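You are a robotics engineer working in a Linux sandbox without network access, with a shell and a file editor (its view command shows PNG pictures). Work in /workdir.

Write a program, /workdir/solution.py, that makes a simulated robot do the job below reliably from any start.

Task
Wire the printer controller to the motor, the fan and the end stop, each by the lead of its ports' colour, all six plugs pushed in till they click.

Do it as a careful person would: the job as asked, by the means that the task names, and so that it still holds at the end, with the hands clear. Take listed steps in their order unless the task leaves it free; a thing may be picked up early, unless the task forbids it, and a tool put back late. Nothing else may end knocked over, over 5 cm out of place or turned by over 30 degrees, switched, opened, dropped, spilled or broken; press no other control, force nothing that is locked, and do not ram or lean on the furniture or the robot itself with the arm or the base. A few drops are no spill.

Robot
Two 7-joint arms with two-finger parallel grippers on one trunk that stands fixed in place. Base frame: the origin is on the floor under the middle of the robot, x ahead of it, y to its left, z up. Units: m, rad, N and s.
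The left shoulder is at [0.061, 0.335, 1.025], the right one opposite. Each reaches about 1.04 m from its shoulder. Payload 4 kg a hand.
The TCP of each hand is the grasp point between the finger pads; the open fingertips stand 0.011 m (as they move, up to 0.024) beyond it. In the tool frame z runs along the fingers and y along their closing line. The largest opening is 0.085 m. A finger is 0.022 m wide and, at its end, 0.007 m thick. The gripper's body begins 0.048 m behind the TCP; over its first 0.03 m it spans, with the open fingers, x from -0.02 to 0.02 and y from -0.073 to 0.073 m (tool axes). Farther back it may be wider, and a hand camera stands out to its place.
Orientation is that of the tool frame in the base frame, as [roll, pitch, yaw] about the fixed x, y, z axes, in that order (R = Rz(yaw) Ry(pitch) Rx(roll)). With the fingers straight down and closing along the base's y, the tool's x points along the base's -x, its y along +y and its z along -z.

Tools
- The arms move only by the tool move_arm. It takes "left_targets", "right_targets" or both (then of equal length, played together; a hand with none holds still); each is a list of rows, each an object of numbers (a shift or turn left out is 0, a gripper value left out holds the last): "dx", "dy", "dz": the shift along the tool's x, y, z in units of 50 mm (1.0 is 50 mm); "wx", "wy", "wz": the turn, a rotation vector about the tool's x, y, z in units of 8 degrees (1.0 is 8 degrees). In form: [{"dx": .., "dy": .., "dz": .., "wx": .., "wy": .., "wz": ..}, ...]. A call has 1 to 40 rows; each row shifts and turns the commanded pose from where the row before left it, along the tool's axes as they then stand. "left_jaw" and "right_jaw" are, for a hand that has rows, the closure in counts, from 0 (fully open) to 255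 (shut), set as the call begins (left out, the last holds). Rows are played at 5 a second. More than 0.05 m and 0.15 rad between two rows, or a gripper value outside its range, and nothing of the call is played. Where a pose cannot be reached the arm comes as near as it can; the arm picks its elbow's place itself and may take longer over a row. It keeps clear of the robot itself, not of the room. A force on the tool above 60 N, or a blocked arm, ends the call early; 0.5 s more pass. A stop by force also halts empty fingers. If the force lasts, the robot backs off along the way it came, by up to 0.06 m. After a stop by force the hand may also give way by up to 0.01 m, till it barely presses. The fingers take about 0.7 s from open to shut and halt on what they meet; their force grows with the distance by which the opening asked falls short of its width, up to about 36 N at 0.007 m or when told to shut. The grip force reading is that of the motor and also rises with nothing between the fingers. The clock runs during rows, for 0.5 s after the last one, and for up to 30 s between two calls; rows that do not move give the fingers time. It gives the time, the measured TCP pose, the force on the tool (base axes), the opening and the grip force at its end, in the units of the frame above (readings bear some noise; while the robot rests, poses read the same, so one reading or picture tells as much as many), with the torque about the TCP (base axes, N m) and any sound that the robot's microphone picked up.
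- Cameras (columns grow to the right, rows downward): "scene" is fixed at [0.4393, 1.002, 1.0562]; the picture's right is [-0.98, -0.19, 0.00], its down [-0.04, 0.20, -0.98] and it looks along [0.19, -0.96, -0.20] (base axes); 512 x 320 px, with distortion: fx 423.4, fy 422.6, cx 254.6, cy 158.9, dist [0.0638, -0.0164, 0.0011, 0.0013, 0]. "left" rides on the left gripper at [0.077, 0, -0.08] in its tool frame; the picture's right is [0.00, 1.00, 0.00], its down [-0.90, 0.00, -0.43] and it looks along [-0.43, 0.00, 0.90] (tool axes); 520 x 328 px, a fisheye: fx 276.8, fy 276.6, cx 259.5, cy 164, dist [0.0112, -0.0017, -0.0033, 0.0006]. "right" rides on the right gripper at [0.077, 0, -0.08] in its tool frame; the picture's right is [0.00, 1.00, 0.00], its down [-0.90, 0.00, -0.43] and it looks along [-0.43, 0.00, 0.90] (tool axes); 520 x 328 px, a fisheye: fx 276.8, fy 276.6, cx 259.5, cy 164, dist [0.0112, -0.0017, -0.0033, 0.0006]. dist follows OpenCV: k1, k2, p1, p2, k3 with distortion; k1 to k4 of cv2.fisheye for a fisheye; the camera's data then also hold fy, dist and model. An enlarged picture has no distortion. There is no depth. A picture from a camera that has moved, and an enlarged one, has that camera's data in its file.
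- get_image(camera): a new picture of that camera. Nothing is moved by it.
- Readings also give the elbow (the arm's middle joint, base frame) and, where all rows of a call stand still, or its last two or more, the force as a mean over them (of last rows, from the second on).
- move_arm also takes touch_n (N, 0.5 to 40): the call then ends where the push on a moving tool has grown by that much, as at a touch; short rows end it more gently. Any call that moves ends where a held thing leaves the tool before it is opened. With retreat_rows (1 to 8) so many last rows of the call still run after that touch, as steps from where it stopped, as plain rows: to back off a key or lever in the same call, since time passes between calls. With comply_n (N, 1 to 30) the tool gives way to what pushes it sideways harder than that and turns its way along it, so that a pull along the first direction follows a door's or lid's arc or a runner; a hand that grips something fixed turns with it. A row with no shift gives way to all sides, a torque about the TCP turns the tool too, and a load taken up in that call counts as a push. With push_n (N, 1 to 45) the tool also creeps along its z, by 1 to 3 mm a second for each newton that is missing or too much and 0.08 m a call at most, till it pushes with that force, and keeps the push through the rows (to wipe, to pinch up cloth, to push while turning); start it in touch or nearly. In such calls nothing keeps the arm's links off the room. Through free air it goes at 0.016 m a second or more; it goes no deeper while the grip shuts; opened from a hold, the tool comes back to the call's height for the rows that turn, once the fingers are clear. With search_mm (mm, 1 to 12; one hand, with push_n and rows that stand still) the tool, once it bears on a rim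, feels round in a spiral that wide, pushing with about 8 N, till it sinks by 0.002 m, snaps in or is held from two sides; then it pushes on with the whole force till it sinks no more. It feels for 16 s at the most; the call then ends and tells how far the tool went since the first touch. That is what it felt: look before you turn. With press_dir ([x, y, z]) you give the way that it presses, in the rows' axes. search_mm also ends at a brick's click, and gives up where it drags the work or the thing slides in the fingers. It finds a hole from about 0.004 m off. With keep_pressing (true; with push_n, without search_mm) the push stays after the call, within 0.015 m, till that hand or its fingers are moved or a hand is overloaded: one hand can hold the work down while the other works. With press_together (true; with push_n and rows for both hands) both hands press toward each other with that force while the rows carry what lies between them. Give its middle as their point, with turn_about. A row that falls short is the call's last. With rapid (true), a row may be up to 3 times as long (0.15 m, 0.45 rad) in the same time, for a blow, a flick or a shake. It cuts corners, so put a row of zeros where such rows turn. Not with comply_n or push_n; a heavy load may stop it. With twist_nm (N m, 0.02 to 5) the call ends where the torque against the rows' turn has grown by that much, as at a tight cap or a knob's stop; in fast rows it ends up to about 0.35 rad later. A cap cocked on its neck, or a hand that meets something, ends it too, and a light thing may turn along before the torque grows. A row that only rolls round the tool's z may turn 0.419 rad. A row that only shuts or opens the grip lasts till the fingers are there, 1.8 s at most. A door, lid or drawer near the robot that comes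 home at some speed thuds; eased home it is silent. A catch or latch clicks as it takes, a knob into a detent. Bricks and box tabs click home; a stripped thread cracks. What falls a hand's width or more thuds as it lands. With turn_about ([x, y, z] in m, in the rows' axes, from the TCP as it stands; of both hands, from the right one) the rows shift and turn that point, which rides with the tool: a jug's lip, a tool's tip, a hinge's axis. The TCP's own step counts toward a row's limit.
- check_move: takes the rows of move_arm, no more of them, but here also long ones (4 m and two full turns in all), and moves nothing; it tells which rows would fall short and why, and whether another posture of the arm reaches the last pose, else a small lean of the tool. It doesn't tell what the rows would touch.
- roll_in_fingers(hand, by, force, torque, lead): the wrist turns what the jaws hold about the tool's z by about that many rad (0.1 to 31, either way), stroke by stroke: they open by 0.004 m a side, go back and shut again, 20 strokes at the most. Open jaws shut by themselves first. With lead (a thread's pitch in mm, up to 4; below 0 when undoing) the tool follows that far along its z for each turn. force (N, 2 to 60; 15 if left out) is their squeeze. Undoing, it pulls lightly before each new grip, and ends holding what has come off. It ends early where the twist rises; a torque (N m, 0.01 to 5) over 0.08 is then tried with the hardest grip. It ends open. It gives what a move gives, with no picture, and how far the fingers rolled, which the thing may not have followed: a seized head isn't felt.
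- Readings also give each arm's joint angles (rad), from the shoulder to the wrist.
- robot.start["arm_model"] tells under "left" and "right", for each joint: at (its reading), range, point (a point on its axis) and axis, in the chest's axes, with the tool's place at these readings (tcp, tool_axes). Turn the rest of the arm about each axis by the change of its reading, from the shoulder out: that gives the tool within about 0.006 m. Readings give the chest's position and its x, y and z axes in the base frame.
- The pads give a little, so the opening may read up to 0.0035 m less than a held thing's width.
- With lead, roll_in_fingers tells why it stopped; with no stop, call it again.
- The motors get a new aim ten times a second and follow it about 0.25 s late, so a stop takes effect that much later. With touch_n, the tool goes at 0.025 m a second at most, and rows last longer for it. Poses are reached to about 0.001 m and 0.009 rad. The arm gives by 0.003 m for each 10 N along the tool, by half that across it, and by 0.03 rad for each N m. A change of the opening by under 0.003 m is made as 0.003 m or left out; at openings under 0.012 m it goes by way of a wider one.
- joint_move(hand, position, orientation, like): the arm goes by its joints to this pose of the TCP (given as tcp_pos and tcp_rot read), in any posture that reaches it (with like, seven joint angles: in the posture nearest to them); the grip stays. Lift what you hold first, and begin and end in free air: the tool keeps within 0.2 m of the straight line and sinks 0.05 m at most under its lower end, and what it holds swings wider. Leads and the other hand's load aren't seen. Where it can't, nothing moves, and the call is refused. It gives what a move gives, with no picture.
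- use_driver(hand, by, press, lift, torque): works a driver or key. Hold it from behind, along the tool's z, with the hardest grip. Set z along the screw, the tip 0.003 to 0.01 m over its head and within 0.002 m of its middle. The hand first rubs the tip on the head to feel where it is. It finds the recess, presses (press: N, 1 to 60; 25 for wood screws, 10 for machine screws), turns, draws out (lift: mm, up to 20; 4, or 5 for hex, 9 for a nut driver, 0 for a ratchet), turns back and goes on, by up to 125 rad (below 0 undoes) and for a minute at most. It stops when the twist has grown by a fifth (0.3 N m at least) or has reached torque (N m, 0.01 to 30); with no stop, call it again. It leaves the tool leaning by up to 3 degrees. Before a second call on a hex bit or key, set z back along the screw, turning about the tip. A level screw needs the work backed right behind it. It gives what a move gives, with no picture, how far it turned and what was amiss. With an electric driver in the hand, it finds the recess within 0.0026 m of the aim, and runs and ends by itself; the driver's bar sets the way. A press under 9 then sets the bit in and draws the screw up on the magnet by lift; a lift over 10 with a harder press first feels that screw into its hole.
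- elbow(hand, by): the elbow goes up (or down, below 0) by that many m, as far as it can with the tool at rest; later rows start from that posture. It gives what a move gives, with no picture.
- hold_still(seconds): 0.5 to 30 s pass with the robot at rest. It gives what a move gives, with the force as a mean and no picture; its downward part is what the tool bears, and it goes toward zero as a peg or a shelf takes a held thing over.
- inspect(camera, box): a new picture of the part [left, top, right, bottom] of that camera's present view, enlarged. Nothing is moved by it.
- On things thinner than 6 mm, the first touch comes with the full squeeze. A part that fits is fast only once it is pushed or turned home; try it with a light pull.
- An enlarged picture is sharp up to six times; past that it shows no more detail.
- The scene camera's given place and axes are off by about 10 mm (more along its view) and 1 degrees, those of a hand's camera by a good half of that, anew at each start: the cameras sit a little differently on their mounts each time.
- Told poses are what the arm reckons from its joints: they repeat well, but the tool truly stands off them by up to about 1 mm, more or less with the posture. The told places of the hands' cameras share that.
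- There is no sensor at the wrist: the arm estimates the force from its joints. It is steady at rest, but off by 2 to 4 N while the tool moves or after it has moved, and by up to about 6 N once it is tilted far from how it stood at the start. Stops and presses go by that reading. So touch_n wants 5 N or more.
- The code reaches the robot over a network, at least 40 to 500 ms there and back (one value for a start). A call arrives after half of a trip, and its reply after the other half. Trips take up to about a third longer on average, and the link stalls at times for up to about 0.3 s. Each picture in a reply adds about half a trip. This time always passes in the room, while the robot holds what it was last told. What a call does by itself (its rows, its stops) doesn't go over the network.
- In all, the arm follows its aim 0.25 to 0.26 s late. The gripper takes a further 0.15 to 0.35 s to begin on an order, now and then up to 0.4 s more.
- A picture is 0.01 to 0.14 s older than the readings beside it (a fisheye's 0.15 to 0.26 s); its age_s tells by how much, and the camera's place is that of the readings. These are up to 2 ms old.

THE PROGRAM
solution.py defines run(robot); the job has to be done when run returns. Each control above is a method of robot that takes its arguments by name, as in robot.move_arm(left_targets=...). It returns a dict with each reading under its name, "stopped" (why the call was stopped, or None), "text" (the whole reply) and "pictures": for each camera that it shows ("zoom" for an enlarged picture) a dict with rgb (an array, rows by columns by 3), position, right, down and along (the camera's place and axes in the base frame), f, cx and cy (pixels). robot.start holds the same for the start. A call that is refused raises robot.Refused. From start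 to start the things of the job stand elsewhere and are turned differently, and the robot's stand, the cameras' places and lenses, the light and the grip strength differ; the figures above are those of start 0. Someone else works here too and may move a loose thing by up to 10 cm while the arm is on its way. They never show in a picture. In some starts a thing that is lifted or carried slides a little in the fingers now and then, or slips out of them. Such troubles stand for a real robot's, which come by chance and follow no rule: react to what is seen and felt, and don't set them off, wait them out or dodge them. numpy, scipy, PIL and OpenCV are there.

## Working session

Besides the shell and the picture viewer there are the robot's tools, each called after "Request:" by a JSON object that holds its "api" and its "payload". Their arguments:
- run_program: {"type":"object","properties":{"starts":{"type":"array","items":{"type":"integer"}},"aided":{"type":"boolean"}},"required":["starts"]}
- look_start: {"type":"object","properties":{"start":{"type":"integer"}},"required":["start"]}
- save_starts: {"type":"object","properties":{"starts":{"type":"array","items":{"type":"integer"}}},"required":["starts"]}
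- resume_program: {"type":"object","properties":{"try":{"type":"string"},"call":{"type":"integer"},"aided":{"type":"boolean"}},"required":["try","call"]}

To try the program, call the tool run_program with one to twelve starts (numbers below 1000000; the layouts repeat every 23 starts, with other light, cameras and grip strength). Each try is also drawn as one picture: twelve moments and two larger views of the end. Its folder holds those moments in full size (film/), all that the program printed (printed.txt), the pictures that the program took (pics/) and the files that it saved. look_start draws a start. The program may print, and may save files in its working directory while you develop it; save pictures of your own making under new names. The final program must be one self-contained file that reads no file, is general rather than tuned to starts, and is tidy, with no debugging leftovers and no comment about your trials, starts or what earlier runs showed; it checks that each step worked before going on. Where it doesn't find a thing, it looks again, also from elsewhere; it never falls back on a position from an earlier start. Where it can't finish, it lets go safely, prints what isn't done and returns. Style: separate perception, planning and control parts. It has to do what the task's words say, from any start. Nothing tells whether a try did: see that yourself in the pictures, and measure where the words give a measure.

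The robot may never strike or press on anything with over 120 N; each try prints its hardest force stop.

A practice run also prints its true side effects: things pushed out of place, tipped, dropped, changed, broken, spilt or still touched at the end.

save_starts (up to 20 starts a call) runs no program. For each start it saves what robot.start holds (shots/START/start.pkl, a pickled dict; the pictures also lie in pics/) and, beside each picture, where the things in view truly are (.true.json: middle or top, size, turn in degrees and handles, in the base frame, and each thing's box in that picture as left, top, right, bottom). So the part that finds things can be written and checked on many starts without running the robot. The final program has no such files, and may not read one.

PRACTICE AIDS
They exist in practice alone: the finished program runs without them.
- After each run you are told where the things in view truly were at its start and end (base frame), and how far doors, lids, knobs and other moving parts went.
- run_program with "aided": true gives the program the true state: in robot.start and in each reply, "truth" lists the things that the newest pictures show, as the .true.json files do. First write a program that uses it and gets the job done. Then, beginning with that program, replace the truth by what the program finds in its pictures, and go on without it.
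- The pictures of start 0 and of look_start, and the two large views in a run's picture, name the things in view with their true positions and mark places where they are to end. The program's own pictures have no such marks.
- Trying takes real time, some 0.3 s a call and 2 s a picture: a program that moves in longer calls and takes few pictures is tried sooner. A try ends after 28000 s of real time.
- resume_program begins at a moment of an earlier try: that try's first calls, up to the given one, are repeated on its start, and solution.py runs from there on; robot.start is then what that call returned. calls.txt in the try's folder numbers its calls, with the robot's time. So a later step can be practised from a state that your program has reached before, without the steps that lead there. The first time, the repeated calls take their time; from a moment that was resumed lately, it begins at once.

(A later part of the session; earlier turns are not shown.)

```bash
cd /workdir && sed -n 175,275p src/d_control.py
```

```text
    def look_from(self, target, heading, slant, distance, points):
        """A picture of the points from that side, or from more in front if the hand has no room there."""
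        for heading, slant in ((heading, slant), (self.row.heading, slant), (self.row.heading, 35 * DEG)):
            if hand := free_view(self.row, self.arm.camera, target, heading, slant, distance):
                return self.look_with(hand, points)
        return self.arm.look()

    # Finding things.

    def find_boxes(self):
        for x, y in ((0.68, 0.28), (0.62, 0.1), (0.78, 0.25), (0.5, 0.28), (0.62, -0.1)):
            self.arm.move(viewing_pose(self.arm.camera, np.array([x, y, TYPICAL_BENCH]), 0, 15 * DEG, 0.45))
            guess = find_controller(self.arm.look())
            if guess is None:
                continue
            for aside, slant, distance in ((0, 50, 0.34), (-0.05, 58, 0.4), (0.05, 45, 0.3)):
                self.arm.move(viewing_pose(self.arm.camera, guess([0, aside, 0]), guess.heading, slant * DEG, distance))
                self.row = find_row(self.arm.look(guess(corners([0, -0.3, -0.06], [0, 0.3, 0.06]))), guess)
                if self.row and self.measure_ports():
                    return
        self.row = None
        raise Setback("the boxes were not found")

    def measure_ports(self):
        """Measures the ports closely, and with them the camera's mount; False if a box was not seen well."""
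        row, sightings = self.row, []
        for box, pose in sorted(row.boxes.items(), key=lambda item: row.frame.inverse()(item[1].p)[1]):
            ports = [port for port in row.ports if port.box == box]
            patches = np.vstack([port.pose(corners([0, -0.032, -0.027], [0, 0.032, 0.027])) for port in ports])
            angles = [(0, 35), (0, 62), (-35, 45), (35, 45), (-18, 55), (18, 55)]
            wanted, seen = (4 if box == "controller" else 2), 0
            for aside, slant in angles:
                view = self.look_from(pose.p, row.heading + aside * DEG, slant * DEG, 0.19, patches)
                found = [(view, port, measure_patch(view, port)) for port in ports]
                found = [sighting for sighting in found if sighting[2] is not None]
                sightings += found
                seen += bool(found)
                if seen == wanted:
                    break
            if not seen:
                return False
        self.arm.mount, self.row, misfits = calibrate(row, sightings)
        return np.median(misfits) < 0.5 * MM

    def survey(self):
        """The loose plugs of the leads that are not done."""
        row = self.row
        wanted = {colour: sum(not port.filled for port in row.ports_of(colour)) for colour in COLOURS}
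        found = {colour: [] for colour in COLOURS if wanted[colour]}
        stations = [(-0.11, -0.12, 0), (-0.11, 0.12, 0), (-0.04, 0.26, 0), (-0.04, -0.26, 0), (-0.03, 0, 0), (-0.24, 0, 0)]
        stations[:2] = sorted(stations[:2], key=lambda station: np.linalg.norm(row.frame(station) - self.arm.pose.p))
        self.views = []
        for station in stations:
            area = row.frame(station + corners([-0.15, -0.2, 0], [0.15, 0.2, 0]))
            self.views.append(self.look_from(row.frame(station), row.heading, 15 * DEG, 0.37, area))
            found = {colour: distinct(plugs + find_plugs(self.views[-1], row, colour))[:wanted[colour]]
                     for colour, plugs in found.items()}
            if sum(plug.score > 0.7 for plugs in found.values() for plug in plugs) == sum(wanted.values()):
                break
        plugs = sum(found.values(), [])
        pair_with_ports(row, plugs)
        return plugs

    def check_ports(self, ports):
        """Looks whether each port has its plug. One counts as home only if it was also heard to click."""
        for box, pose in self.row.boxes.items():
            pending = [port for port in ports if port.box == box]
            for aside, slant in ((0, 15), (-30, 25), (30, 25)):
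                if not pending:
                    break
                area = np.vstack([port.pose(corners([-0.045, -0.02, 0], [0.01, 0.02, 0])) for port in pending])
                view = self.look_from(area.mean(0), pose.heading + aside * DEG, slant * DEG, 0.2, area)
                for port in list(pending):
                    plug = locate_in_port(view, port)
                    self.hanging.pop(port, None)
                    if plug and not (port.filled and gap_at(port, plug) < (2 if port in self.reseated else 1) * MM):
                        self.hanging[port] = plug
                    if plug or not port.filled:
                        pending.remove(port)
            for port in pending:
                port.filled = False

    def look_closely(self, plug):
        """The plug as seen from above and from two sides."""
        area = plug.pose(corners([-0.06, -0.035, 0], [0.025, 0.035, 0.03]))
        views = [self.look_with(hand, area) for hand in close_views(self.row, self.arm.camera, plug.middle)[::-1]]
        found = locate_loose(views[::-1], self.row, plug) if views else None
        if found is None:
            self.unclear.append(plug.pose)
            raise Setback(f"the {plug.colour} plug was not found on a close look")
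        return found

    # Handling.

    def lower_onto(self, grip):
        """Brings the open fingers down to a grip on the bench, by feel."""
        arm, down = self.arm, grip.hand.R[:, 2]
        self.travel(withdrawn(grip.hand, APPROACH), grip.opening)
        if arm.creep(grip.hand, down, (18, 12), touch_n=8):
            arm.creep(grip.hand, down, (0,) if grip.style.height else (2, -3), touch_n=6)
        if (grip.hand.p - arm.pose.p) @ down > 3 * MM:
```

```bash
cd /workdir && cat src/c_planning.py
```

```text
# ---------------------------------------------------------------- planning

APPROACH = 40 * MM  # the last stretch to a grip runs along the fingers
STANDOFF = 20 * MM  # from a port to the front of a plug that is about to go in
UPRIGHT = Pose([-16.5 * MM, 0, 0])  # where the fingers' middle line crosses a plug that is to be pushed in
LEAN = 12 * DEG  # keeps the knuckles off the boxes


def hand_axes(heading=0.0, lean=0.0, roll=0.0):
    """Fingers down with the camera behind them. lean tips them toward the heading, roll to its left."""
    return turn(heading * UP) @ turn([roll, 0, 0]) @ turn([0, -lean, 0]) @ np.diag([-1.0, 1.0, -1.0])


def withdrawn(hand, distance):
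    return hand @ Pose([0, 0, -distance])


def stretch(hand):
    return np.linalg.norm(withdrawn(hand, WRIST_BEHIND_TCP).p - SHOULDER)


def elbow_at(hand, swivel):
    length, axis = stretch(hand), unit(withdrawn(hand, WRIST_BEHIND_TCP).p - SHOULDER)
    along = (UPPER_ARM ** 2 - FOREARM ** 2 + length ** 2) / (2 * length)
    inward = unit(np.cross(axis, UP))
    outward = np.cos(swivel) * np.cross(inward, axis) + np.sin(swivel) * inward
    return SHOULDER + along * axis + np.sqrt(max(UPPER_ARM ** 2 - along ** 2, 0)) * outward


def elbow_shift(hand, elbow):
    """How far to raise the elbow (below 0, to lower it) so that it stays on the robot's side, away from any wall."""
    swivel = min(np.arange(-120, 121, 2) * DEG, key=lambda swivel: np.linalg.norm(elbow_at(hand, swivel) - elbow))
    if swivel > SWIVEL - 18 * DEG or abs(swivel) < 12 * DEG:
        return 0.0
    return np.clip(elbow_at(hand, SWIVEL if swivel > 0 else 0)[2] - elbow[2], -0.35, 0.35)


def is_reached(hand, reach=EASY_REACH):
    forearm = unit(withdrawn(hand, WRIST_BEHIND_TCP).p - elbow_at(hand, SWIVEL))
    return stretch(hand) < reach and forearm @ hand.R[:, 2] > np.cos(MOST_BEND)


def wrist_turn(hands):
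    """How far the arm's last joint turns as the hand goes through these poses."""
    elbows = np.array([hand.inverse()(elbow_at(hand, SWIVEL)) for hand in hands])
    angles = np.unwrap(np.arctan2(elbows[:, 1], elbows[:, 0]))
    return angles[0] - angles[-1]


def within_reach(hand, pivot):
    """The hand, tilted about the pivot toward the shoulder as far as the arm's length and the wrist call for."""
    axis = unit(np.cross(UP, SHOULDER - pivot))
    for angle in np.arange(60) * DEG:
        tilted = Pose(pivot, turn(angle * axis)) @ hand.moved(-pivot)
        if is_reached(tilted):
            break
    return tilted


def viewing_pose(camera, target, heading, slant, distance, roll=0.0):
    """The hand's pose for a look at target along a ray that slants toward heading and rolls to its left."""
    axes = hand_axes(heading, slant - 15 * DEG, roll)
    eye = target - distance * hand_axes(heading, slant, roll)[:, 2]
    return within_reach(Pose(eye - axes @ camera.p, axes), target)


def free_view(row, camera, target, heading, slant, distance, roll=0.0):
    """A viewing pose at that distance or as much farther as leaves the open hand room, or None."""
    for farther in np.arange(0, 0.2, 0.02):
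        hand = viewing_pose(camera, target, heading, slant, distance + farther, roll)
        if (withdrawn(hand, WRIST_BEHIND_TCP).p[0] - SHOULDER[0] > LEAST_REACH and is_reached(hand)
                and room_for(row, [hand], FULL_OPENING) > 15 * MM
                and hand(fingertips(FULL_OPENING))[:, 2].min() > row.bench + 0.05):
            return hand
    return None


def close_views(row, camera, target):
    """The hand's poses for up to three close looks from different sides, the steepest first."""
    hands, sights = [], []
    for slant, roll in np.array([(10, 0), (10, 35), (10, -35), (45, 0), (30, 25), (30, -25)]) * DEG:
        hand = free_view(row, camera, target, row.heading, slant, 0.23, roll)
        if hand is None or len(hands) == 3:
            continue
        sight = unit(target - hand(camera.p))
        if all(sight @ other < np.cos(20 * DEG) for other in sights):
            hands.append(hand)
            sights.append(sight)
    return hands


@lru_cache
def hand_surface(opening):
    """Points on the fingers, the gripper's body, the wrist and the camera, in the tool frame."""
    pad, half = FINGER_WIDTH / 2 / MM, opening / 2 / MM
    behind_tips = [0, 34, 40, 50, 88, 102, 130, 200]
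    deep = [pad, pad, 20, 20, 20, 38, 40, 45]
    wide = [half + 8, half + 8, half + 20, half + 32, max(half + 32, 65), max(half + 32, 65), 50, 45]
    side = np.linspace(-1, 1, 13)
    ring = np.vstack([grid(side, [-1, 1]), grid([-1, 1], side)])
    levels = [np.c_[ring * [np.interp(d, behind_tips, deep), np.interp(d, behind_tips, wide)],
                    np.full(len(ring), TIPS_BEYOND_TCP / MM - d)] for d in (*range(0, 200, 6), 280, 370)]
    camera = grid(np.linspace(45, 105, 5), np.linspace(-25, 25, 5), np.linspace(-125, -68, 5))
    return np.vstack([*levels, camera]) * MM


def fingertips(opening):
    return grid([-FINGER_WIDTH / 2, FINGER_WIDTH / 2],
                np.array([-1, 1]) * (opening / 2 + FINGER_THICKNESS), [TIPS_BEYOND_TCP])


def room_for(row, hands, opening, without=None):
    """The least gap between the hand, at any of these poses, and the row or the space behind it."""
    points = np.vstack([hand(hand_surface(round(opening, 3))) for hand in hands])
    return min(row.clearance(points, without), BACK_ROOM - row.frame.inverse()(points)[:, 0].max())


def between(start, end, step, angle=0.1):
    """Evenly spaced poses from start (left out) to end, no more than step or angle apart."""
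    rotation = Rotation.from_matrix(start.R.T @ end.R).as_rotvec()
    count = int(max(np.linalg.norm(end.p - start.p) / step, np.linalg.norm(rotation) / angle)) + 1
    return [Pose(start.p + share * (end.p - start.p), start.R @ turn(share * rotation))
            for share in np.arange(1, count + 1) / count]


def route(row, start, goal, opening):
    """Waypoints up, across and down to goal, on the lowest way that clears the row and the seated leads."""
    for height in row.bench + np.array([0.095, 0.125, 0.16, 0.2]):
        over = [hand.moved(max(height - hand.p[2], 0) * UP) for hand in (start, goal)]
        over = [within_reach(hand, hand([0, 0, TIPS_BEYOND_TCP])) for hand in over]
        if room_for(row, between(*over, 15 * MM), opening) > 10 * MM:
            break
    return [*over, goal]


# Grips.

@dataclass(frozen=True)
class Style:
    """A way to take hold of something on the bench, in that thing's frame."""
    back: float  # from the front of the plug to the fingers' middle line
    lean: float
    roll: float
    gap: float  # beside each pad before closing
    height: float  # of the fingertips over the bench; 0 is by touch
    cost: float


def styles(backs, leans, rolls):
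    """Styles from millimetres and degrees, cheapest first. High ones pass over a cable that lies beside the plug."""
    found = []
    for back, lean, roll in itertools.product(backs, leans, rolls):
        for gap, height in ((2.5, 0),) if roll else itertools.product((5, 2.5), (1, 4.5)):
            cost = (0.06 * abs(back - 16.5) + 0.012 * abs(lean - 12) + 0.06 * abs(roll) + 0.1 * (5 - gap)
                    + 0.1 * max(height - 1, 0))
            found.append(Style(back * MM, lean * DEG, roll * DEG, gap * MM, height * MM, cost))
    return sorted(found, key=lambda style: style.cost)


PLUG_STYLES = styles((-2, 4, 10, 14, 16.5, 19, 22, 25), (-20, -10, 0, 6, 12, 18, 25, 35),
                     (0, 8, -8, 13, -13, 17, -17, 20, -20))
REGRIP_STYLE = Style(-UPRIGHT.p[0], LEAN, 0, 3 * MM, 1 * MM, 0)
REGRIP_COST = 1.5
EASY_GRIP, HARD_GRIP = 4.8, 10.0  # the most that a grip may cost before and after the lead has been tugged at
CABLE_STYLES = [Style(0, lean * DEG, 0, 5 * MM, 0, 0.02 * lean) for lean in (0, 12, 25)]


@dataclass
class Grip:
    style: Style
    hand: Pose
    opening: float  # before closing
    width: float  # the most that the opening can be once the fingers have closed
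    cost: float


def count_near(pose, others, distance):
    return sum(np.linalg.norm(pose.p - other.p) < distance for other in others)


def place_grip(style, thing, width, height, bench):
    """The grip of a style on a thing, as deep as the bench allows; None if the pads would hardly reach its sides."""
    span = width * np.cos(style.roll) + height * abs(np.sin(style.roll))
    opening = span + 2 * style.gap
    hand = thing @ Pose([-style.back, 0, 0], hand_axes(0, style.lean, style.roll))
    if hand.R[2, 2] > -0.7:
        return None
    too_low = bench + style.height - hand(fingertips(opening))[:, 2].min()
    hand = withdrawn(hand, max(too_low / -hand.R[2, 2], TIPS_BEYOND_TCP - 6 * MM))
    if height <= CABLE_WIDTH:
        return Grip(style, hand, opening, span, style.cost)
    tips = thing.inverse()(hand(grid(np.linspace(-0.5, 0.5, 22) * FINGER_WIDTH, [-span / 2, span / 2], [TIPS_BEYOND_TCP])))
    bites = np.clip(height / 2 - tips[:, 2], 0, height) * (abs(tips[:, 0] + PLUG_LENGTH / 2) < PLUG_LENGTH / 2)
    bite = bites.reshape(-1, 2).mean(0).min()
    if bite < (0.6 * MM if style.roll else 1.8 * MM):
        return None
    return Grip(style, hand, opening, span, style.cost + 0.3 * max(5 - bite / MM, 0))


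def clutter(grip, around):
    """A cost for the leads that the fingers would land on, and for a raised cable that would be caught between them."""
    def occupied(across, rise):
        points = grid(np.linspace(-1, 1, 9) * FINGER_WIDTH / 2, across, TIPS_BEYOND_TCP - rise)
        return around.occupied(grip.hand(points)).reshape(-1, len(across), len(rise))

    low, high = np.array([0.5, 2, 4, 6, 9]) * MM, np.arange(13, 42, 2.5) * MM
    aside = np.linspace(grip.width / 2 + 1.8 * MM, grip.opening / 2 + FINGER_THICKNESS + 0.5 * MM, 6)
    inner = np.where(aside < grip.opening / 2 + FINGER_THICKNESS / 2, 1.5, 0.5)[:, None]
    landed_on = np.mean([occupied(side * aside, np.r_[low, high[::2]]) * inner for side in (-1, 1)])
    caught = occupied(np.linspace(-1, 1, 11) * (grip.opening / 2 + 1 * MM), high)
    return 40 * landed_on + min(0.3 * caught.sum(), 5)


def is_clear(row, grip):
    way = [withdrawn(grip.hand, distance) for distance in (0, APPROACH / 2, APPROACH)]
    return (all(stretch(hand) > 0.9 * LEAST_REACH and is_reached(hand, FULL_REACH) for hand in way)
            and room_for(row, way, grip.opening) > 3 * MM)


def best_grip(grips, row, around, misses, limit, surcharge=lambda grip: 0):
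    """The cheapest grip for which there is room, or None. misses are hand poses at grips that failed."""
    best = None
    for grip in filter(None, grips):
        if grip.cost >= limit or stretch(grip.hand) > FULL_REACH:
            continue
        grip.cost += 1.5 * count_near(grip.hand, misses, 3 * MM) + 1.2 * count_near(grip.hand, misses, 14 * MM)
        grip.cost += clutter(grip, around) if around else 0
        if grip.cost < limit and is_clear(row, grip):
            grip.cost += surcharge(grip)
            if grip.cost < limit:
                best, limit = grip, grip.cost
    return best


def plug_grip(row, plug, port, around, misses, limit):
    """The best grip on a loose plug, across its width or its height, or None. It costs more if it can't push it in."""
    def surcharge(grip):
        held = grip.hand.inverse() @ plug.pose
        return REGRIP_COST * (bool(grip.style.roll) or abs(held.R[1, 1]) < 0.7 or not is_good_hold(row, port, squared(held)))

    sides = [(plug.pose, PLUG_WIDTH[plug.colour], PLUG_HEIGHT),
             (right_way_up(plug.pose @ Pose(R=turn([np.pi / 2, 0, 0]))), PLUG_HEIGHT, PLUG_WIDTH[plug.colour])]
    grips = (place_grip(style, *side, row.bench) for style in PLUG_STYLES for side in sides if side[0].R[2, 2] > 0.4)
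    return best_grip(grips, row, around, misses, limit, surcharge)


def cable_grip(row, plug, view, misses):
    """The best grip on a plug's cable, as near to the plug as may be, or None."""
    grips = []
    for pose in find_cable(view, row, plug.colour):
        distance = np.linalg.norm(pose.p - plug.pose([-45 * MM, 0, 0]))
        for heading, style in itertools.product(pose.heading + np.array([0, np.pi]), CABLE_STYLES):
            if distance < 0.16 and abs(wrapped(heading - row.heading)) < 110 * DEG:
                grips.append(place_grip(style, level(pose.p, heading), CABLE_WIDTH + 4 * MM, 0, row.bench))
                grips[-1].cost += distance / 0.05
    return best_grip(grips, row, Surroundings([view], row, plug), misses, limit=12.0)


def is_good_hold(row, port, held, margin=0.0):
    """Whether the hand can seat a plug that it holds at the pose held: by its body, within reach and with room."""
    seated = port.pose @ held.inverse()
    waiting = port.pose @ Pose([-STANDOFF, 0, 0]) @ held.inverse()
    pads = held.inverse()([0, 0, TIPS_BEYOND_TCP - 5 * MM])
    return (-pads[0] < PLUG_LENGTH + 1 * MM + margin / 2 and abs(held.R[2, 0]) < np.sin(29 * DEG)
            and max(stretch(seated), stretch(waiting)) < EASY_REACH + margin
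            and room_for(row, [seated], PLUG_WIDTH[port.colour], without=port) > 1.5 * MM - margin / 6)


def squared(held):
    """A plug's pose in the hand once the pads have centred it and laid its sides flat."""
    pitch = np.arctan2(held.R[2, 0], -held.R[0, 0])
    return Pose(held.p * [1, 0, 1], np.diag([-1.0, 1.0, -1.0]) @ turn([0, pitch, 0]))


def resting_hand(spot, held):
    """The hand's pose that lays the plug flat at the spot, or as nearly as the hand can tilt."""
    hand = spot @ held.inverse()
    axis = np.cross(hand.R[:, 2], -UP)
    excess = max(np.arccos(-hand.R[2, 2]) - 40 * DEG, 0)
    return within_reach(Pose(spot.p, turn(excess * unit(axis))) @ hand.moved(-spot.p), spot.p)


def slide_to(hand, goal, axis):
    """Waypoints for open fingers that are around a plug: first into line with it, then along its axis to goal."""
    tips = hand([0, 0, TIPS_BEYOND_TCP]) - goal([0, 0, TIPS_BEYOND_TCP])
    over = goal.moved(max(tips[2], 3 * MM) * UP)
    return [over.moved(axis * (tips @ axis)), over, goal]


def updated_hold(held, seen, eye):
    """A plug's pose in the hand after a new look. Unless it has slid, only the shift across the sight line is trusted."""
    change = (held.inverse() @ seen).vector()
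    ray = unit(held.inverse()(eye))
    across = change[:3] - ray * (ray @ change[:3])
    if np.linalg.norm(across) > 1 * MM or abs(change[3:]).max() > 3 * DEG or np.linalg.norm(change[:3]) > 4 * MM:
        return seen
    return held @ Pose(across)


def grip_in_port(plug_pose, roll=0.0):
    """The hand's pose for taking hold of a plug that sticks in a port."""
    depth = 7 * MM if roll else 2 * MM
    return withdrawn(plug_pose @ Pose(UPRIGHT.p, hand_axes(0, LEAN, roll)), TIPS_BEYOND_TCP - depth)


def roll_for(port):
    """The hand's roll at the port: none if an upright hand reaches it, else across the plug's diagonal."""
    toward_shoulder = -np.sign(port.pose.inverse()(SHOULDER)[1])
    diagonal = np.arctan2(PLUG_HEIGHT - 2 * PLUG_ROUNDING, PLUG_WIDTH[port.colour] - 2 * PLUG_ROUNDING)
    for roll in toward_shoulder * np.array([0, diagonal, diagonal + 8 * DEG, diagonal + 16 * DEG]):
        hand = grip_in_port(port.pose, roll)
        if max(stretch(hand), stretch(hand.moved(-STANDOFF * port.pose.R[:, 0]))) < EASY_REACH - 3 * MM:
            break
    return roll


def anchors_of(row, colour):
    """Where a lead's cable is held by a seated plug."""
    return [port.pose([-50 * MM, 0, 0]) for port in row.ports_of(colour) if port.filled]


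def free_spot(row, port, near, surroundings, tried, held=None, to_stay=True):
    """A level pose on the bench, not far from near, where a port's plug would lie free and within easy reach.

    tried are spots that have been used before; held is the plug's pose in the hand.
    If the plug is to stay there, its lead should not be crossed.
    """
    hand = withdrawn(Pose(UPRIGHT.p, hand_axes(0, LEAN)), TIPS_BEYOND_TCP)
    area = grid(np.arange(-40, 12, 3) * MM, np.arange(-27, 28, 3) * MM, [0])
    anchors, opposite = anchors_of(row, port.colour), row.opposite(port)
    own_side = unit(port.pose.p - opposite.pose.p)
    spots = []
    for x, y, angle in grid(np.arange(-150, -30, 10) * MM, np.arange(-240, 241, 10) * MM, np.array([0, -20, 20]) * DEG):
        spot = row.frame @ level([x, y, PLUG_HEIGHT / 2], angle)
        distance = np.linalg.norm(spot.p - near.p)
        if distance > 0.3 or not LEAST_REACH < stretch(spot @ hand) < EASY_REACH:
            continue
        crowd = np.max([around.covered(spot(area)) for around in surroundings], 0).mean()
        taut = sum(max(np.linalg.norm(spot([-50 * MM, 0, 0]) - anchor) - 0.7 * SLACK_SPAN, 0) for anchor in anchors)
        crossed = np.clip(50 * MM - (spot.p - opposite.plug_at) @ own_side, 0, 60 * MM) * to_stay
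        spots.append((distance + 3 * crowd + 5 * taut + 2 * crossed + 0.03 * abs(angle)
                      + 0.1 * count_near(spot, tried, 20 * MM), spot))
    roomy = (spot for _, spot in sorted(spots, key=lambda spot: spot[0])
             if held is None or room_for(row, [resting_hand(spot, held)], 30 * MM) > 6 * MM)
    return next(roomy, near)


def tug_shift(row, plug, grasp, spot):
    """How to move a grasp on a plug's cable so that the plug follows toward the spot and the lead stays slack."""
    wanted = spot.p - plug.pose.p
    wanted = unit(wanted) * np.clip(np.linalg.norm(wanted), 0.04, 0.1)
    span = SLACK_SPAN - np.linalg.norm(grasp - plug.pose.p)

    def cost(shift):
        taut = sum(max(np.linalg.norm(grasp + shift - anchor) - max(span, np.linalg.norm(grasp - anchor)), 0)
                   for anchor in anchors_of(row, plug.colour))
        push = max(shift @ plug.pose.R[:, 0], 0)
        return np.linalg.norm(shift - wanted) + 10 * taut + push + (np.linalg.norm(shift) < 0.03)

    return min(grid(*[np.arange(-100, 101, 10) * MM] * 2, [0]), key=cost)


# The order of work.

def pair_with_ports(row, plugs):
    """Tells each loose plug its port. A lead's ends keep theirs from look to look, or it would end up crossed."""
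    for colour in COLOURS:
        ends = [plug for plug in plugs if plug.colour == colour]
        empty = [port for port in row.ports_of(colour) if not port.filled]
        pairings = (list(zip(ends, ports)) for ports in itertools.permutations(empty, len(ends)))
        for plug, port in min(pairings, key=lambda pairs: sum(np.sum((a.middle - b.plug_at) ** 2) for a, b in pairs)):
            plug.port, port.plug_at = port, plug.middle


def first_stop(row, port):
    """The port into which a port's plug goes next. One for a far port goes into the controller's first."""
    return row.opposite(port) if roll_for(port) and not row.opposite(port).filled else port


def entanglement(row, plug, plugs):
    """A cost for crossing the plug's own lead, and for the loose plugs under its raised cable, once it is seated."""
    port, opposite = plug.port, row.opposite(plug.port)
    mate = next((other for other in plugs if other.port is opposite), None)
    first, second = port.pose, (mate or opposite).pose
    points = [first([-25 * MM, 0, 0]), first([-0.16, 0, 0]), second([-0.16, 0, 0]), second([-25 * MM, 0, 0])]
    share = np.linspace(0, 0.35, 20)[:, None]
    leg = sum(weight * share ** k * (1 - share) ** (3 - k) * points[k] for k, weight in enumerate((1, 3, 3, 1)))
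    covered = [other for other in plugs
               if other is not plug and np.linalg.norm((leg - other.middle)[:, :2], axis=1).min() < 25 * MM]
    past_mate = (first.p - second.p) @ (first.p - opposite.pose.p) < 0
    in_mates_way = not opposite.filled and first_stop(row, opposite) is port
    return len(covered) + (mate in covered) + 8 * past_mate + 18 * in_mates_way


def next_plug(row, plugs, misses, attempts):
    """The loose plug to take next. attempts counts the steps spent on each lead so far.

    The leads are completed in the order of COLOURS, but first ends go in when it suits: those for far ports early,
    and none over another loose plug if that can be helped. A plug that is awkward to take is seen to early,
    while its other end is free to follow.
    """
    def cost(plug):
        controller, device = row.ports_of(plug.colour)
        begun = controller.filled or device.filled
        out_of_turn = begun and any(not port.filled for earlier in COLOURS[:COLOURS.index(plug.colour)]
                                    for port in row.ports_of(earlier))
        grip = plug_grip(row, plug, first_stop(row, plug.port), None, misses, EASY_GRIP)
        effort = entanglement(row, plug, plugs)
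        if grip is None or grip.cost >= REGRIP_COST:
            effort += 3 if begun else -3
        else:
            effort += min(0.3 * clutter(grip, Surroundings(plug.views, row, plug)), 1)
        far = 40 * max(stretch(grip_in_port(device.pose)) - 0.7, 0) * (not begun and bool(roll_for(device)))
        return effort - far + 20 * out_of_turn - 0.3 * begun + 2 * max(attempts[plug.colour] - 4, 0)

    return min(plugs, key=cost)
```

```bash
cd /workdir && cat src/b_perception.py
```

```text
# -------------------------------------------------------------- perception

class View:
    """A picture with its camera. mount corrects the camera's told place."""

    def __init__(self, picture, mount=Pose()):
        axes = np.array([picture["right"], picture["down"], picture["along"]]).T
        self.told = Pose(picture["position"], Rotation.from_matrix(axes).as_matrix())
        self.pose = self.told @ mount
        self.rgb = picture["rgb"].astype(np.float32)
        self.focal = np.array([picture["f"], picture.get("fy", picture["f"])])
        self.centre = np.array([picture["cx"], picture["cy"]])
        self.fisheye = np.array(picture["dist"]) if picture.get("model") == "fisheye" else None
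        self.size = np.array(self.rgb.shape[1::-1])

    def _lens(self, angle):
        return angle * (1 + angle ** 2 * np.polyval(self.fisheye[::-1], angle ** 2))

    def project(self, points, pose=None):
        local = (pose or self.pose).inverse()(points)
        across, depth = local[..., :2], local[..., 2:]
        if self.fisheye is None:
            flat = across / np.maximum(depth, 1e-3)
        else:
            angle = np.arctan2(np.linalg.norm(across, axis=-1, keepdims=True), depth)
            flat = unit(across) * self._lens(np.minimum(angle, 1.3))
        return flat * self.focal + self.centre

    def on_plane(self, pixels, height):
        """Where the rays through the pixels meet a level plane."""
        flat = (np.asarray(pixels, float) - self.centre) / self.focal
        if self.fisheye is not None:
            angles = np.linspace(0, 1.3, 200)
            radius = np.linalg.norm(flat, axis=-1, keepdims=True)
            flat = unit(flat) * np.tan(np.interp(radius, self._lens(angles), angles))
        rays = np.concatenate([flat, np.ones_like(flat[..., :1])], -1) @ self.pose.R.T
        return self.pose.p + rays * (height - self.pose.p[2]) / np.minimum(rays[..., 2:], -1e-3)

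    def scale(self, point):
        """Pixels to the metre at a point."""
        return self.focal[0] / np.linalg.norm(point - self.pose.p)

    def shows(self, points):
        pixels = self.project(points)
        return np.all((pixels >= 0) & (pixels <= self.size - 1), -1)

    def at(self, layer, points):
        return sample(layer, self.project(points))

    def silhouette(self, points, grow=0.0):
        """The mask of the points' convex hull, grown by so many metres."""
        mask = np.zeros(self.rgb.shape[:2], np.uint8)
        hull = cv2.convexHull(np.clip(self.project(points), -3000, 3000).round().astype(np.int32))
        cv2.fillConvexPoly(mask, hull, 1)
        rim = int(round(2 * grow * self.scale(np.mean(points, 0))))
        if rim:
            cv2.polylines(mask, [hull], True, 1, min(rim, 200))
        return mask > 0

    @cached_property
    def smooth(self):
        return cv2.GaussianBlur(self.rgb, (0, 0), 0.7)

    @cached_property
    def brightness(self):
        return self.smooth.mean(-1)

    @cached_property
    def tint(self):
        """For each colour, its surplus over the others. It mixes linearly across an edge."""
        r, g, b = np.moveaxis(self.smooth, -1, 0)
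        return {"blue": b - r, "red": r - g, "yellow": g - b}

    @cached_property
    def strength(self):
        """For each colour, how surely a pixel has it, from 0 to 1, whatever the shade."""
        r, g, b = np.moveaxis(self.smooth + 4, -1, 0)

        def ramp(value, low, high):
            return np.clip((value - low) / (high - low), 0, 1)

        lit = ramp(self.smooth.max(-1), 25, 45)
        return {
            "blue": lit * ramp(1 - r / b, 0.15, 0.45) * ramp(1 - g / b, 0.05, 0.2) * ramp(g / r, 0.9, 1.05),
            "red": lit * ramp(1 - np.maximum(g, b) / r, 0.25, 0.55) * ramp(1 - (g - b) / r, 0.72, 0.82),
            "yellow": lit * ramp(1 - b / g, 0.35, 0.6) * ramp(g / r, 0.55, 0.68) * ramp(r / g, 0.95, 1.05),
            "teal": lit * ramp(1 - r / g, 0.2, 0.45) * ramp(g / b, 0.8, 0.92) * ramp(b / g, 0.7, 0.82),
        }

    @cached_property
    def leads(self):
        return np.max([self.strength[colour] for colour in COLOURS], 0)


def sample(layer, pixels):
    return map_coordinates(np.asarray(layer, np.float32), [pixels[..., 1], pixels[..., 0]], order=1, mode="nearest")


def outlines(mask):
    return cv2.findContours(mask.astype(np.uint8), cv2.RETR_EXTERNAL, cv2.CHAIN_APPROX_NONE)[0]


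def find_edges(layer, pixels, normals, reach, gate=None):
    """Where the layer falls off along each outward normal, and by how much a pixel.

    With a gate, only edges count that have the gate high inside and low outside.
    """
    steps = np.arange(-reach - 4, reach + 4.25, 0.5)
    line = pixels[:, None] + steps[:, None] * normals[:, None]
    fall = np.maximum(-2 * gaussian_filter1d(sample(layer, line), 1.5, axis=1, order=1), 0)
    merit = fall * (abs(steps) <= reach) / (1 + (steps / reach) ** 2)
    if gate is not None:
        step = 3 * normals[:, None]
        merit *= np.maximum(sample(gate, line - step) - sample(gate, line + step), 0)
    best = merit.argmax(1)
    each = np.arange(len(best))
    peak = np.maximum(fall - 0.4 * fall[each, best, None], 0) * (abs(steps - steps[best, None]) <= 2.5)
    offset = peak @ steps / np.maximum(peak.sum(1), 1e-9)
    return pixels + offset[:, None] * normals, merit[each, best]


# The row of boxes.

def find_controller(view):
    """A rough pose of the controller's middle port, from its teal lid and the side where the leads lie."""
    top = TYPICAL_BENCH + PORT_HEIGHT + BLOCKS["controller"][0][1][2] * MM
    mask = cv2.morphologyEx((view.strength["teal"] > 0.5).astype(np.uint8), cv2.MORPH_CLOSE, np.ones((5, 5)))
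    leads = view.on_plane(np.argwhere(view.leads > 0.6)[:, ::-1], TYPICAL_BENCH)
    for outline in sorted(outlines(mask), key=cv2.contourArea, reverse=True)[:3]:
        lid = cv2.convexHull(view.on_plane(outline[:, 0], top)[:, :2].astype(np.float32))
        middle, sides, angle = cv2.minAreaRect(lid)
        long, short = max(sides), min(sides)
        if not (0.115 < long < 0.19 and 0.045 < short < 0.09 and cv2.contourArea(lid) > 0.7 * long * short):
            continue
        pose = level([*middle, TYPICAL_BENCH + PORT_HEIGHT], angle * DEG + (sides[0] > sides[1]) * np.pi / 2)
        local = pose.inverse()(leads)
        sides_of_leads = local[(abs(local[:, 1]) < 0.3) & (abs(abs(local[:, 0]) - 0.17) < 0.12), 0]
        if len(sides_of_leads) > 50:
            facing = pose.heading + np.pi * (np.mean(sides_of_leads > 0) > 0.5)
            return level(pose.p, facing) @ Pose([-short / 2, 0, 0])
    return None


def slotted_blobs(view, colour):
    """The middles of the colour's blobs that have a dark slot in them."""
    middles = []
    for outline in outlines(view.strength[colour] > 0.5):
        hull = cv2.convexHull(outline)
        moments = cv2.moments(hull)
        if moments["m00"] < 40 or cv2.contourArea(outline) < 0.6 * moments["m00"]:
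            continue
        middle = np.array([moments["m10"], moments["m01"]]) / moments["m00"]
        ring = middle + 0.75 * (hull[:, 0] - middle)
        value = view.smooth.max(-1)
        if sample(value, middle[None])[0] < 0.8 * np.median(sample(value, ring)):
            middles.append(middle)
    return middles


def find_row(view, guess):
    """The row from a picture of its front. guess is the rough pose of the controller's middle port."""
    blobs = {colour: slotted_blobs(view, colour) for colour in COLOURS}
    ports = np.outer([1, 0, -1], [0, PORT_PITCH, 0])
    fits = []
    for triple in itertools.product(*blobs.values()):
        seen = view.on_plane(np.array(triple), guess.p[2])
        if np.linalg.norm(seen - guess(ports), axis=1).max() < 0.09:
            fit = least_squares(lambda x: (view.project(level(x[:3], x[3])(ports)) - triple).ravel(),
                                [*seen[1], guess.heading])
            if fit.cost < 3 and abs(fit.x[2] - guess.p[2]) < 0.08:
                fits.append(fit)
    if not fits:
        return None
    x = min(fits, key=lambda fit: fit.cost).x
    boxes = {"controller": level(x[:3], x[3])}
    for colour in COLOURS:
        points = view.on_plane(np.array(blobs[colour]), x[2])
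        local = boxes["controller"].inverse()(points)
        misfit = abs(local[:, 0]) + ((abs(local[:, 1]) < 0.085) | (abs(local[:, 1]) > 0.4))
        if misfit.min() > 0.04:
            return None
        boxes[DEVICE[colour]] = level(points[misfit.argmin()], x[3])
    return Row(boxes)


def patch_corners(pose):
    return pose(np.array([[0, -1, -1], [0, 1, -1], [0, 1, 1], [0, -1, 1]]) * [0, *PATCH_SIZE] / 2)


def measure_patch(view, port):
    """The pixels of the four corners of a port's patch, or None unless all its sides are seen."""
    expected = view.project(patch_corners(port.pose))
    area = cv2.contourArea(expected.astype(np.float32))
    shapes = [shape for shape in outlines(view.strength[port.colour] > 0.5)
              if 0.7 < cv2.contourArea(shape) / area < 1.4]
    if not shapes:
        return None
    shape = min(shapes, key=lambda shape: np.linalg.norm(shape.mean((0, 1)) - expected.mean(0)))
    quad = cv2.approxPolyDP(shape, 0.02 * cv2.arcLength(shape, True), True)[:, 0].astype(float)
    if len(quad) != 4 or quad.min() < 4 or (quad > view.size - 5).any():
        return None
    middle = quad.mean(0)
    order = [np.linalg.norm(quad - middle - corner, axis=1).argmin() for corner in expected - expected.mean(0)]
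    if len(set(order)) < 4:
        return None
    lines = []
    for a, b in zip(quad[order], np.roll(quad[order], -1, 0)):
        normal = unit((b - a)[::-1] * [1, -1])
        normal *= np.sign(normal @ (a - middle))
        along = a + np.linspace(0.1, 0.9, 30)[:, None] * (b - a)
        edge, _ = find_edges(view.tint[port.colour], along, np.tile(normal, (30, 1)), 5)
        _, spread, axes = np.linalg.svd(edge - edge.mean(0))
        if spread[1] / np.sqrt(30) > 0.4:
            return None
        lines.append(np.r_[axes[1], -axes[1] @ edge.mean(0)])
    crossings = np.cross(np.roll(lines, 1, 0), lines)
    return crossings[:, :2] / crossings[:, 2:]


def calibrate(row, sightings):
    """Fits the camera's mount and the boxes to sightings (view, port, corner pixels).

    Returns the mount, the new row and each sighting's misfit in metres.
    """
    names = list(row.boxes)

    def unpack(x):
        boxes = {name: level(x[6 + 4 * k:9 + 4 * k], x[9 + 4 * k]) for k, name in enumerate(names)}
        return Pose.from_vector(x[:6]), Row(boxes)

    def misfits(x):
        mount, fitted = unpack(x)
        return np.array([
            (view.project(patch_corners(fitted.ports[row.ports.index(port)].pose), view.told @ mount) - pixels)
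            / view.scale(port.pose.p) for view, port, pixels in sightings])

    start = np.r_[np.zeros(6), np.ravel([[*pose.p, pose.heading] for pose in row.boxes.values()])]
    leeway = np.r_[[6 * MM] * 3, [0.7 * DEG] * 3, [0.05] * (4 * len(names))]

    def residuals(x):
        return np.r_[misfits(x).ravel() / (0.1 * MM), (x - start) / leeway]

    x = least_squares(residuals, start, x_scale=leeway).x
    x = least_squares(residuals, x, x_scale=leeway, loss="cauchy").x
    return *unpack(x), np.sqrt((misfits(x) ** 2).mean((1, 2)))


# The plugs.

def hidden_by_row(view, row):
    """The mask of the boxes and of the plugs that are seated in them."""
    return np.any([view.silhouette(pose(corners(low, high))) for pose, low, high in row.blocks()], 0)


def match_plug(view, colour, middle, hidden):
    """The level pose near middle (a body's centre) that looks most like a plug, with a score of up to 1."""
    half = PLUG_WIDTH[colour] / 2
    parts = [
        grid(np.array([-19, -15, -11, -7, -3]) * MM, [2.5 * MM - half, 0, half - 2.5 * MM], [0]),
        grid(np.array([-25, -28, -31, -34, -38]) * MM, [0], [0]),
        np.vstack([grid(np.array([-18, -11, -4]) * MM, [-half - 4.5 * MM, half + 4.5 * MM], [0]),
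                   grid([-28 * MM], [-7 * MM, 7 * MM], [0]), grid([6 * MM, 9 * MM], [-3 * MM, 3 * MM], [0])]),
        grid([4.5 * MM, 5.5 * MM], [-1.5 * MM, 1.5 * MM], [2.5 * MM]),
        grid([5 * MM], [-half - 2 * MM, half + 2 * MM], [0]),
    ]
    shifts = middle + grid(*[np.arange(-4.5, 5, 1.5) * MM] * 2, [0])
    turns = turn(np.outer(np.arange(0, 360, 5) * DEG, UP))

    def read(layer, part):
        offsets = np.einsum("hij,pj->hpi", turns, part + [PLUG_LENGTH / 2, 0, 0])
        return view.at(layer, shifts[:, None, None] + offsets).mean(-1)

    own = view.strength[colour] * ~hidden
    covered = np.maximum(own, 0.6 * view.leads * ~hidden)
    body, tail, outside = read(covered, parts[0]), read(covered, parts[1]), read(own, parts[2])
    nose = np.clip(read(view.brightness, parts[3]) / (read(view.brightness, parts[4]) + 1) - 1, 0, 0.3) / 0.3
    score = 0.45 * body + 0.3 * tail + 0.25 * nose * (1 - read(view.leads, parts[3])) - 0.45 * outside
    i, k = np.unravel_index(score.argmax(), score.shape)
    return Plug(colour, Pose(shifts[i], turns[k]) @ Pose([PLUG_LENGTH / 2, 0, 0]), score[i, k], (view,))


def bench_points(row, height):
    """A millimetre grid over the bench in front of the row."""
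    xs, ys = np.arange(-400, 120) * MM, np.arange(-500, 500) * MM
    return row.frame(grid(xs, ys, [height])).reshape(len(xs), len(ys), 3)


def from_above(view, layers, points):
    pixels = view.project(points).astype(np.float32)
    return [cv2.remap(layer, pixels, None, cv2.INTER_LINEAR) for layer in layers]


def find_plugs(view, row, colour):
    """A lead's loose plugs on the bench: its thick places that have a nose and a tail."""
    hidden = hidden_by_row(view, row)
    points = bench_points(row, PLUG_HEIGHT / 2)
    own, every = from_above(view, [view.strength[colour] * ~hidden, view.leads * ~hidden], points)
    solid = cv2.morphologyEx((every > 0.5).astype(np.uint8), cv2.MORPH_CLOSE, np.ones((3, 3)))
    _, labels, extents, _ = cv2.connectedComponentsWithStats(solid)
    on_a_lead = np.hypot(extents[:, cv2.CC_STAT_WIDTH], extents[:, cv2.CC_STAT_HEIGHT])[labels] > 48
    share = cv2.GaussianBlur(own, (0, 0), 5) * on_a_lead * (cv2.distanceTransform(solid, cv2.DIST_L2, 5) >= 4.5)
    plugs = []
    for _ in range(6):
        i, k = np.unravel_index(share.argmax(), share.shape)
        if share[i, k] < 0.4:
            break
        cv2.circle(share, (int(k), int(i)), 13, 0, -1)
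        plugs.append(match_plug(view, colour, points[i, k], hidden))
    return [plug for plug in plugs if plug.score > 0.55 and not is_a_boot(plug, view, row)]


def is_a_boot(plug, view, row):
    """Whether what was taken for a loose plug is the boot of a seated one."""
    return any(sample(view.silhouette(port.pose(corners(*tail_box(15 * MM))), 3 * MM), view.project([plug.middle]))
               for port in row.ports_of(plug.colour) if port.filled)


def find_cable(view, row, colour):
    """Level poses along the straight stretches of a lead's cable, each with x along the cable."""
    points = bench_points(row, CABLE_WIDTH / 2)
    own, = from_above(view, [view.strength[colour] * ~hidden_by_row(view, row)], points)
    cells = points[own > 0.5]
    poses = []
    for cell in cells[::7]:
        near = cells[np.linalg.norm(cells - cell, axis=1) < 11 * MM]
        middle = near.mean(0)
        if len(near) < 30 or any(np.linalg.norm(middle - pose.p) < 10 * MM for pose in poses):
            continue
        _, spread, axes = np.linalg.svd(near - middle, full_matrices=False)
        along, across = spread[:2] / np.sqrt(len(near))
        if along > 5.5 * MM and across < 2 * MM:
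            poses.append(level(middle, np.arctan2(axes[0, 1], axes[0, 0])))
    return poses


def other_leads(view, row, plug):
    """Where the picture shows any lead but the plug and the first stretch of its cable."""
    own = view.silhouette(plug.pose(corners(*body_box(plug.colour))), 2 * MM)
    own |= view.silhouette(plug.pose(corners([-70 * MM, -9 * MM, -4 * MM], [-PLUG_LENGTH, 9 * MM, 2 * MM])))
    layers = [view.strength[colour] * ~(own & (colour == plug.colour)) for colour in COLOURS]
    return np.max(layers, 0) * ~hidden_by_row(view, row)


class Surroundings:
    """The space that leads take up around a plug, carved out of the views. neighbours are other loose plugs."""

    def __init__(self, views, row, plug, neighbours=()):
        self.views = views
        self.neighbours = neighbours
        self.others = [other_leads(view, row, plug) for view in views]

    def covered(self, points):
        """How surely any view shows another lead at each point."""
        return np.max([view.at(others, points) * view.shows(points) for view, others in zip(self.views, self.others)], 0)

    def occupied(self, points):
        """Whether each point is at a neighbour's nose, or has another lead's colour in all views that show it."""
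        shown = np.array([view.shows(points) for view in self.views])
        coloured = np.array([view.at(view.leads, points) > 0.5 for view in self.views])
        taken = (coloured | ~shown).all(0) & (self.covered(points) > 0.5)
        for neighbour in self.neighbours:
            local = neighbour.pose.inverse()(points)
            taken |= np.linalg.norm(local - np.clip(local, *nose_box(neighbour.colour)), axis=-1) < 1.5 * MM
        return taken


def distinct(plugs):
    """The best of each group of sightings of one plug, best first."""
    kept = []
    for plug in sorted(plugs, key=lambda plug: -plug.score):
        if all(np.linalg.norm(plug.middle - other.middle) > 14 * MM for other in kept):
            kept.append(plug)
    return kept


def box_outline(view, pose, low, high, rounding):
    """Points on the outline of a rounded box as the view sees it, their outward normals and their edges' numbers."""
    eye = pose.inverse()(view.pose.p)
    low, high = low + rounding, high - rounding
    points, normals, edges = [], [], []
    for axis in range(3):
        across = [k for k in range(3) if k != axis]
        for number, sides in enumerate(itertools.product((-1, 1), repeat=2)):
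            outward = np.zeros(3)
            outward[across] = sides
            corner = np.where(outward > 0, high, low)
            facing = ((eye - corner) * outward)[across] > 0
            if facing[0] == facing[1]:
                continue
            count = max(int((high - low)[axis] / (0.5 * MM)), 3)
            line = np.tile(corner, (count, 1))
            line[:, axis] = np.linspace(low[axis] + 0.4 * MM, high[axis] - 0.4 * MM, count)
            normal = unit(np.cross(np.eye(3)[axis], corner - eye))
            normal *= np.sign(normal @ outward)
            points.append(line + rounding * normal)
            normals.append(np.tile(normal, (count, 1)))
            edges.append(np.full(count, 4 * axis + number))
    return np.vstack(points), np.vstack(normals), np.concatenate(edges)


def plug_edges(view, colour, pose, reach, usable=None):
    """Pairs the outline of a plug at pose with edges in the picture, up to reach metres off.

    usable tells of points in space whether an edge may be sought there.
    Returns the model's points, the pixels found, their normals, and which of them were clear edges.
    """
    body, nose = body_box(colour) + np.array([[RIM_GLOSS], [-RIM_GLOSS]]), nose_box(colour)
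    tail = view.silhouette(pose(corners(*tail_box(25 * MM))), 1 * MM)
    body_mask = view.silhouette(pose(corners(*body)), 0.3 * MM)
    found = []
    for box, rounding, excluded, layer, gate in (
            (body, PLUG_ROUNDING, tail, view.tint[colour], view.strength[colour]),
            (nose, 0.0, body_mask, view.brightness * (1 - 0.7 * view.leads), None)):
        points, normals, edges = box_outline(view, pose, *box, rounding)
        pixels = view.project(pose(points))
        on_rib = (edges < 4) & (abs(points[:, 0] + 15 * MM) < 4.2 * MM)
        use = (sample(excluded, pixels) < 0.5) & ~on_rib & view.shows(pose(points))
        if usable:
            use &= usable(pose(points))
        points, pixels = points[use], pixels[use]
        normals = unit(view.project(pose(points + 0.1 * MM * normals[use])) - pixels)
        edge, merit = find_edges(layer, pixels, normals, max(reach * view.scale(pose.p), 2.0), gate)
        found.append((points, edge, normals, merit > 3))
    return [np.concatenate(part) for part in zip(*found)]


def fit_plug(views, colour, guess, leeway, reach=3 * MM, usable=None, roll=0.0):
    """The plug whose outline fits the pictures; its score is the share of the outline that was matched.

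    leeway tells how far it may be from guess: along and about its own x, y and z, rolled about x by roll.
    The pictures after the first may each be shifted a little.
    """
    leeway = np.r_[np.array(leeway) * np.repeat([MM, DEG], 3), [0.4 * MM] * (2 * len(views) - 2)]
    x, axes = np.zeros(len(leeway)), Pose(R=turn([roll, 0, 0]))

    def pose_at(x):
        return guess @ axes @ Pose.from_vector(x) @ axes.inverse()

    for reach in (reach, reach / 2, 1 * MM, 0.6 * MM, 0.5 * MM):
        edges = [plug_edges(view, colour, pose_at(x), reach, usable) for view in views]
        clear = np.concatenate([found[3] for found in edges])
        if clear.sum() < 12:
            return Plug(colour, guess, 0.0, views)

        def misfit(x):
            pose, shifts = pose_at(x), np.r_[0, 0, x[6:]].reshape(-1, 2)
            return np.concatenate([(((view.project(pose(points)) - edge) / view.scale(guess.p) + shift) * normals).sum(1)
                                   for view, shift, (points, edge, normals, _) in zip(views, shifts, edges)])[clear]

        def residuals(x):
            soft = misfit(x) / (0.3 * reach)
            return np.r_[np.sign(soft) * np.sqrt(np.log1p(soft ** 2) * 25 * len(views) / len(soft)), x / leeway]

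        x = least_squares(residuals, x, x_scale=leeway, max_nfev=15).x
    return Plug(colour, pose_at(x), np.sum(abs(misfit(x)) < 0.25 * MM) / len(clear), views)


def raised_guess(views, plug):
    """The height and pitch, along the first view's line of sight, at which all views agree best with a plug."""
    sight = views[0].pose.p - plug.middle
    inside = grid(np.array([-20, -14, -8, -2]) * MM, [-3 * MM, 3 * MM], [-3 * MM, 3 * MM])
    inside = np.vstack([inside, grid(np.arange(-36, -22, 2) * MM, [0], [0])])
    poses = [Pose(plug.middle + rise * sight / sight[2], plug.pose.R @ turn([0, pitch, 0])) @ Pose([along, 0, 0])
             for rise, pitch, along in grid(np.arange(0, 45, 2.5) * MM, np.arange(-20, 61, 10) * DEG,
                                            PLUG_LENGTH / 2 + np.array([-3, 0, 3]) * MM)]
    points = np.array([pose(inside) for pose in poses])
    agreement = sum(view.at(cv2.GaussianBlur(view.strength[plug.colour], (0, 0), 1.5 * MM * view.scale(plug.middle)),
                            points).mean(1) for view in views)
    return poses[agreement.argmax()]


def locate_loose(views, row, guess):
    """The loose plug near guess, or None. The first view is from above; the others tell if it is raised or tilted."""
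    rough = find_plugs(views[0], row, guess.colour)
    if not rough:
        return None
    rough = min(rough, key=lambda plug: np.linalg.norm(plug.middle - guess.middle))
    flat = fit_plug(views[:1], rough.colour, rough.pose, (3, 3, 0.02, 0.02, 0.02, 8))
    if flat.score < 0.9:
        raised = raised_guess(views, rough)
        starts = [flat.pose] + [raised @ Pose(R=turn([roll, 0, 0])) for roll in np.arange(-60, 91, 30) * DEG]
        free = max((fit_plug(views, rough.colour, start, (4, 3, 3, 20, 15, 10)) for start in starts),
                   key=lambda plug: plug.score)
        if np.abs((flat.pose.inverse() @ free.pose).vector()[2:5] / [1.2 * MM, 4 * DEG, 4 * DEG]).max() > 1:
            return Plug(free.colour, right_way_up(free.pose), free.score, views) if free.score > 0.4 else None
    return Plug(flat.colour, flat.pose, flat.score, views) if flat.score > 0.4 else None


def right_way_up(pose):
    """A plug is the same either way up; this is the pose with its z upward."""
    return pose if pose.R[2, 2] > 0 else Pose(pose.p, pose.R * [1, -1, -1])


def locate_in_hand(view, hand, opening, colour, held, leeway):
    """The plug between the pads, in the hand's frame, by those of its edges that stand free of them.

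    In leeway, x is along the plug and y across the pads.
    """
    def free_of_pads(points):
        across = hand.inverse()(points)[:, 1]
        return abs(across - (across.min() + across.max()) / 2) < opening / 2 - 1 * MM

    def fit(guess):
        roll = np.arctan(held.R[1, 2] / held.R[1, 1])
        return fit_plug([view], colour, hand @ guess, leeway, 4 * MM, free_of_pads, roll)

    plug = fit(held)
    if plug.score < 0.8 and leeway[4] > 1:
        slides = grid(np.array([0, -6, 6]) * MM, [0], [0], [0], np.array([0, -15, 15]) * DEG, [0])
        plug = max((fit(held @ Pose.from_vector(slide)) for slide in slides), key=lambda plug: plug.score)
    return Plug(colour, hand.inverse() @ plug.pose, plug.score)


def locate_released(view, plug):
    """A plug that has been released between the fingers, where its cable may have pushed it along, or None."""
    fits = [fit_plug([view], plug.colour, plug.pose @ Pose([along, 0, 0]), (4, 2, 0.5, 0.3, 2, 6), 4 * MM)
            for along in np.arange(-18, 19, 6) * MM]
    best = max(fits, key=lambda fit: fit.score)
    return best if best.score > 0.4 else None


def locate_in_port(view, port):
    """The plug that is in the port, wholly or in part, or None."""
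    fits = [fit_plug([view], port.colour, port.pose @ Pose([-out, 0, 0]), (3, 1, 0.3, 1, 2, 5), 2.5 * MM,
                     usable=lambda points: port.pose.inverse()(points)[:, 0] < -7 * MM)
            for out in (0, 4 * MM)]
    plug = max(fits, key=lambda plug: plug.score)
    return plug if plug.score > 0.5 else None


def gap_at(port, plug):
    """How far a plug stands short of the bottom of its port."""
    return -port.pose.inverse()(plug.pose.p)[0]
```

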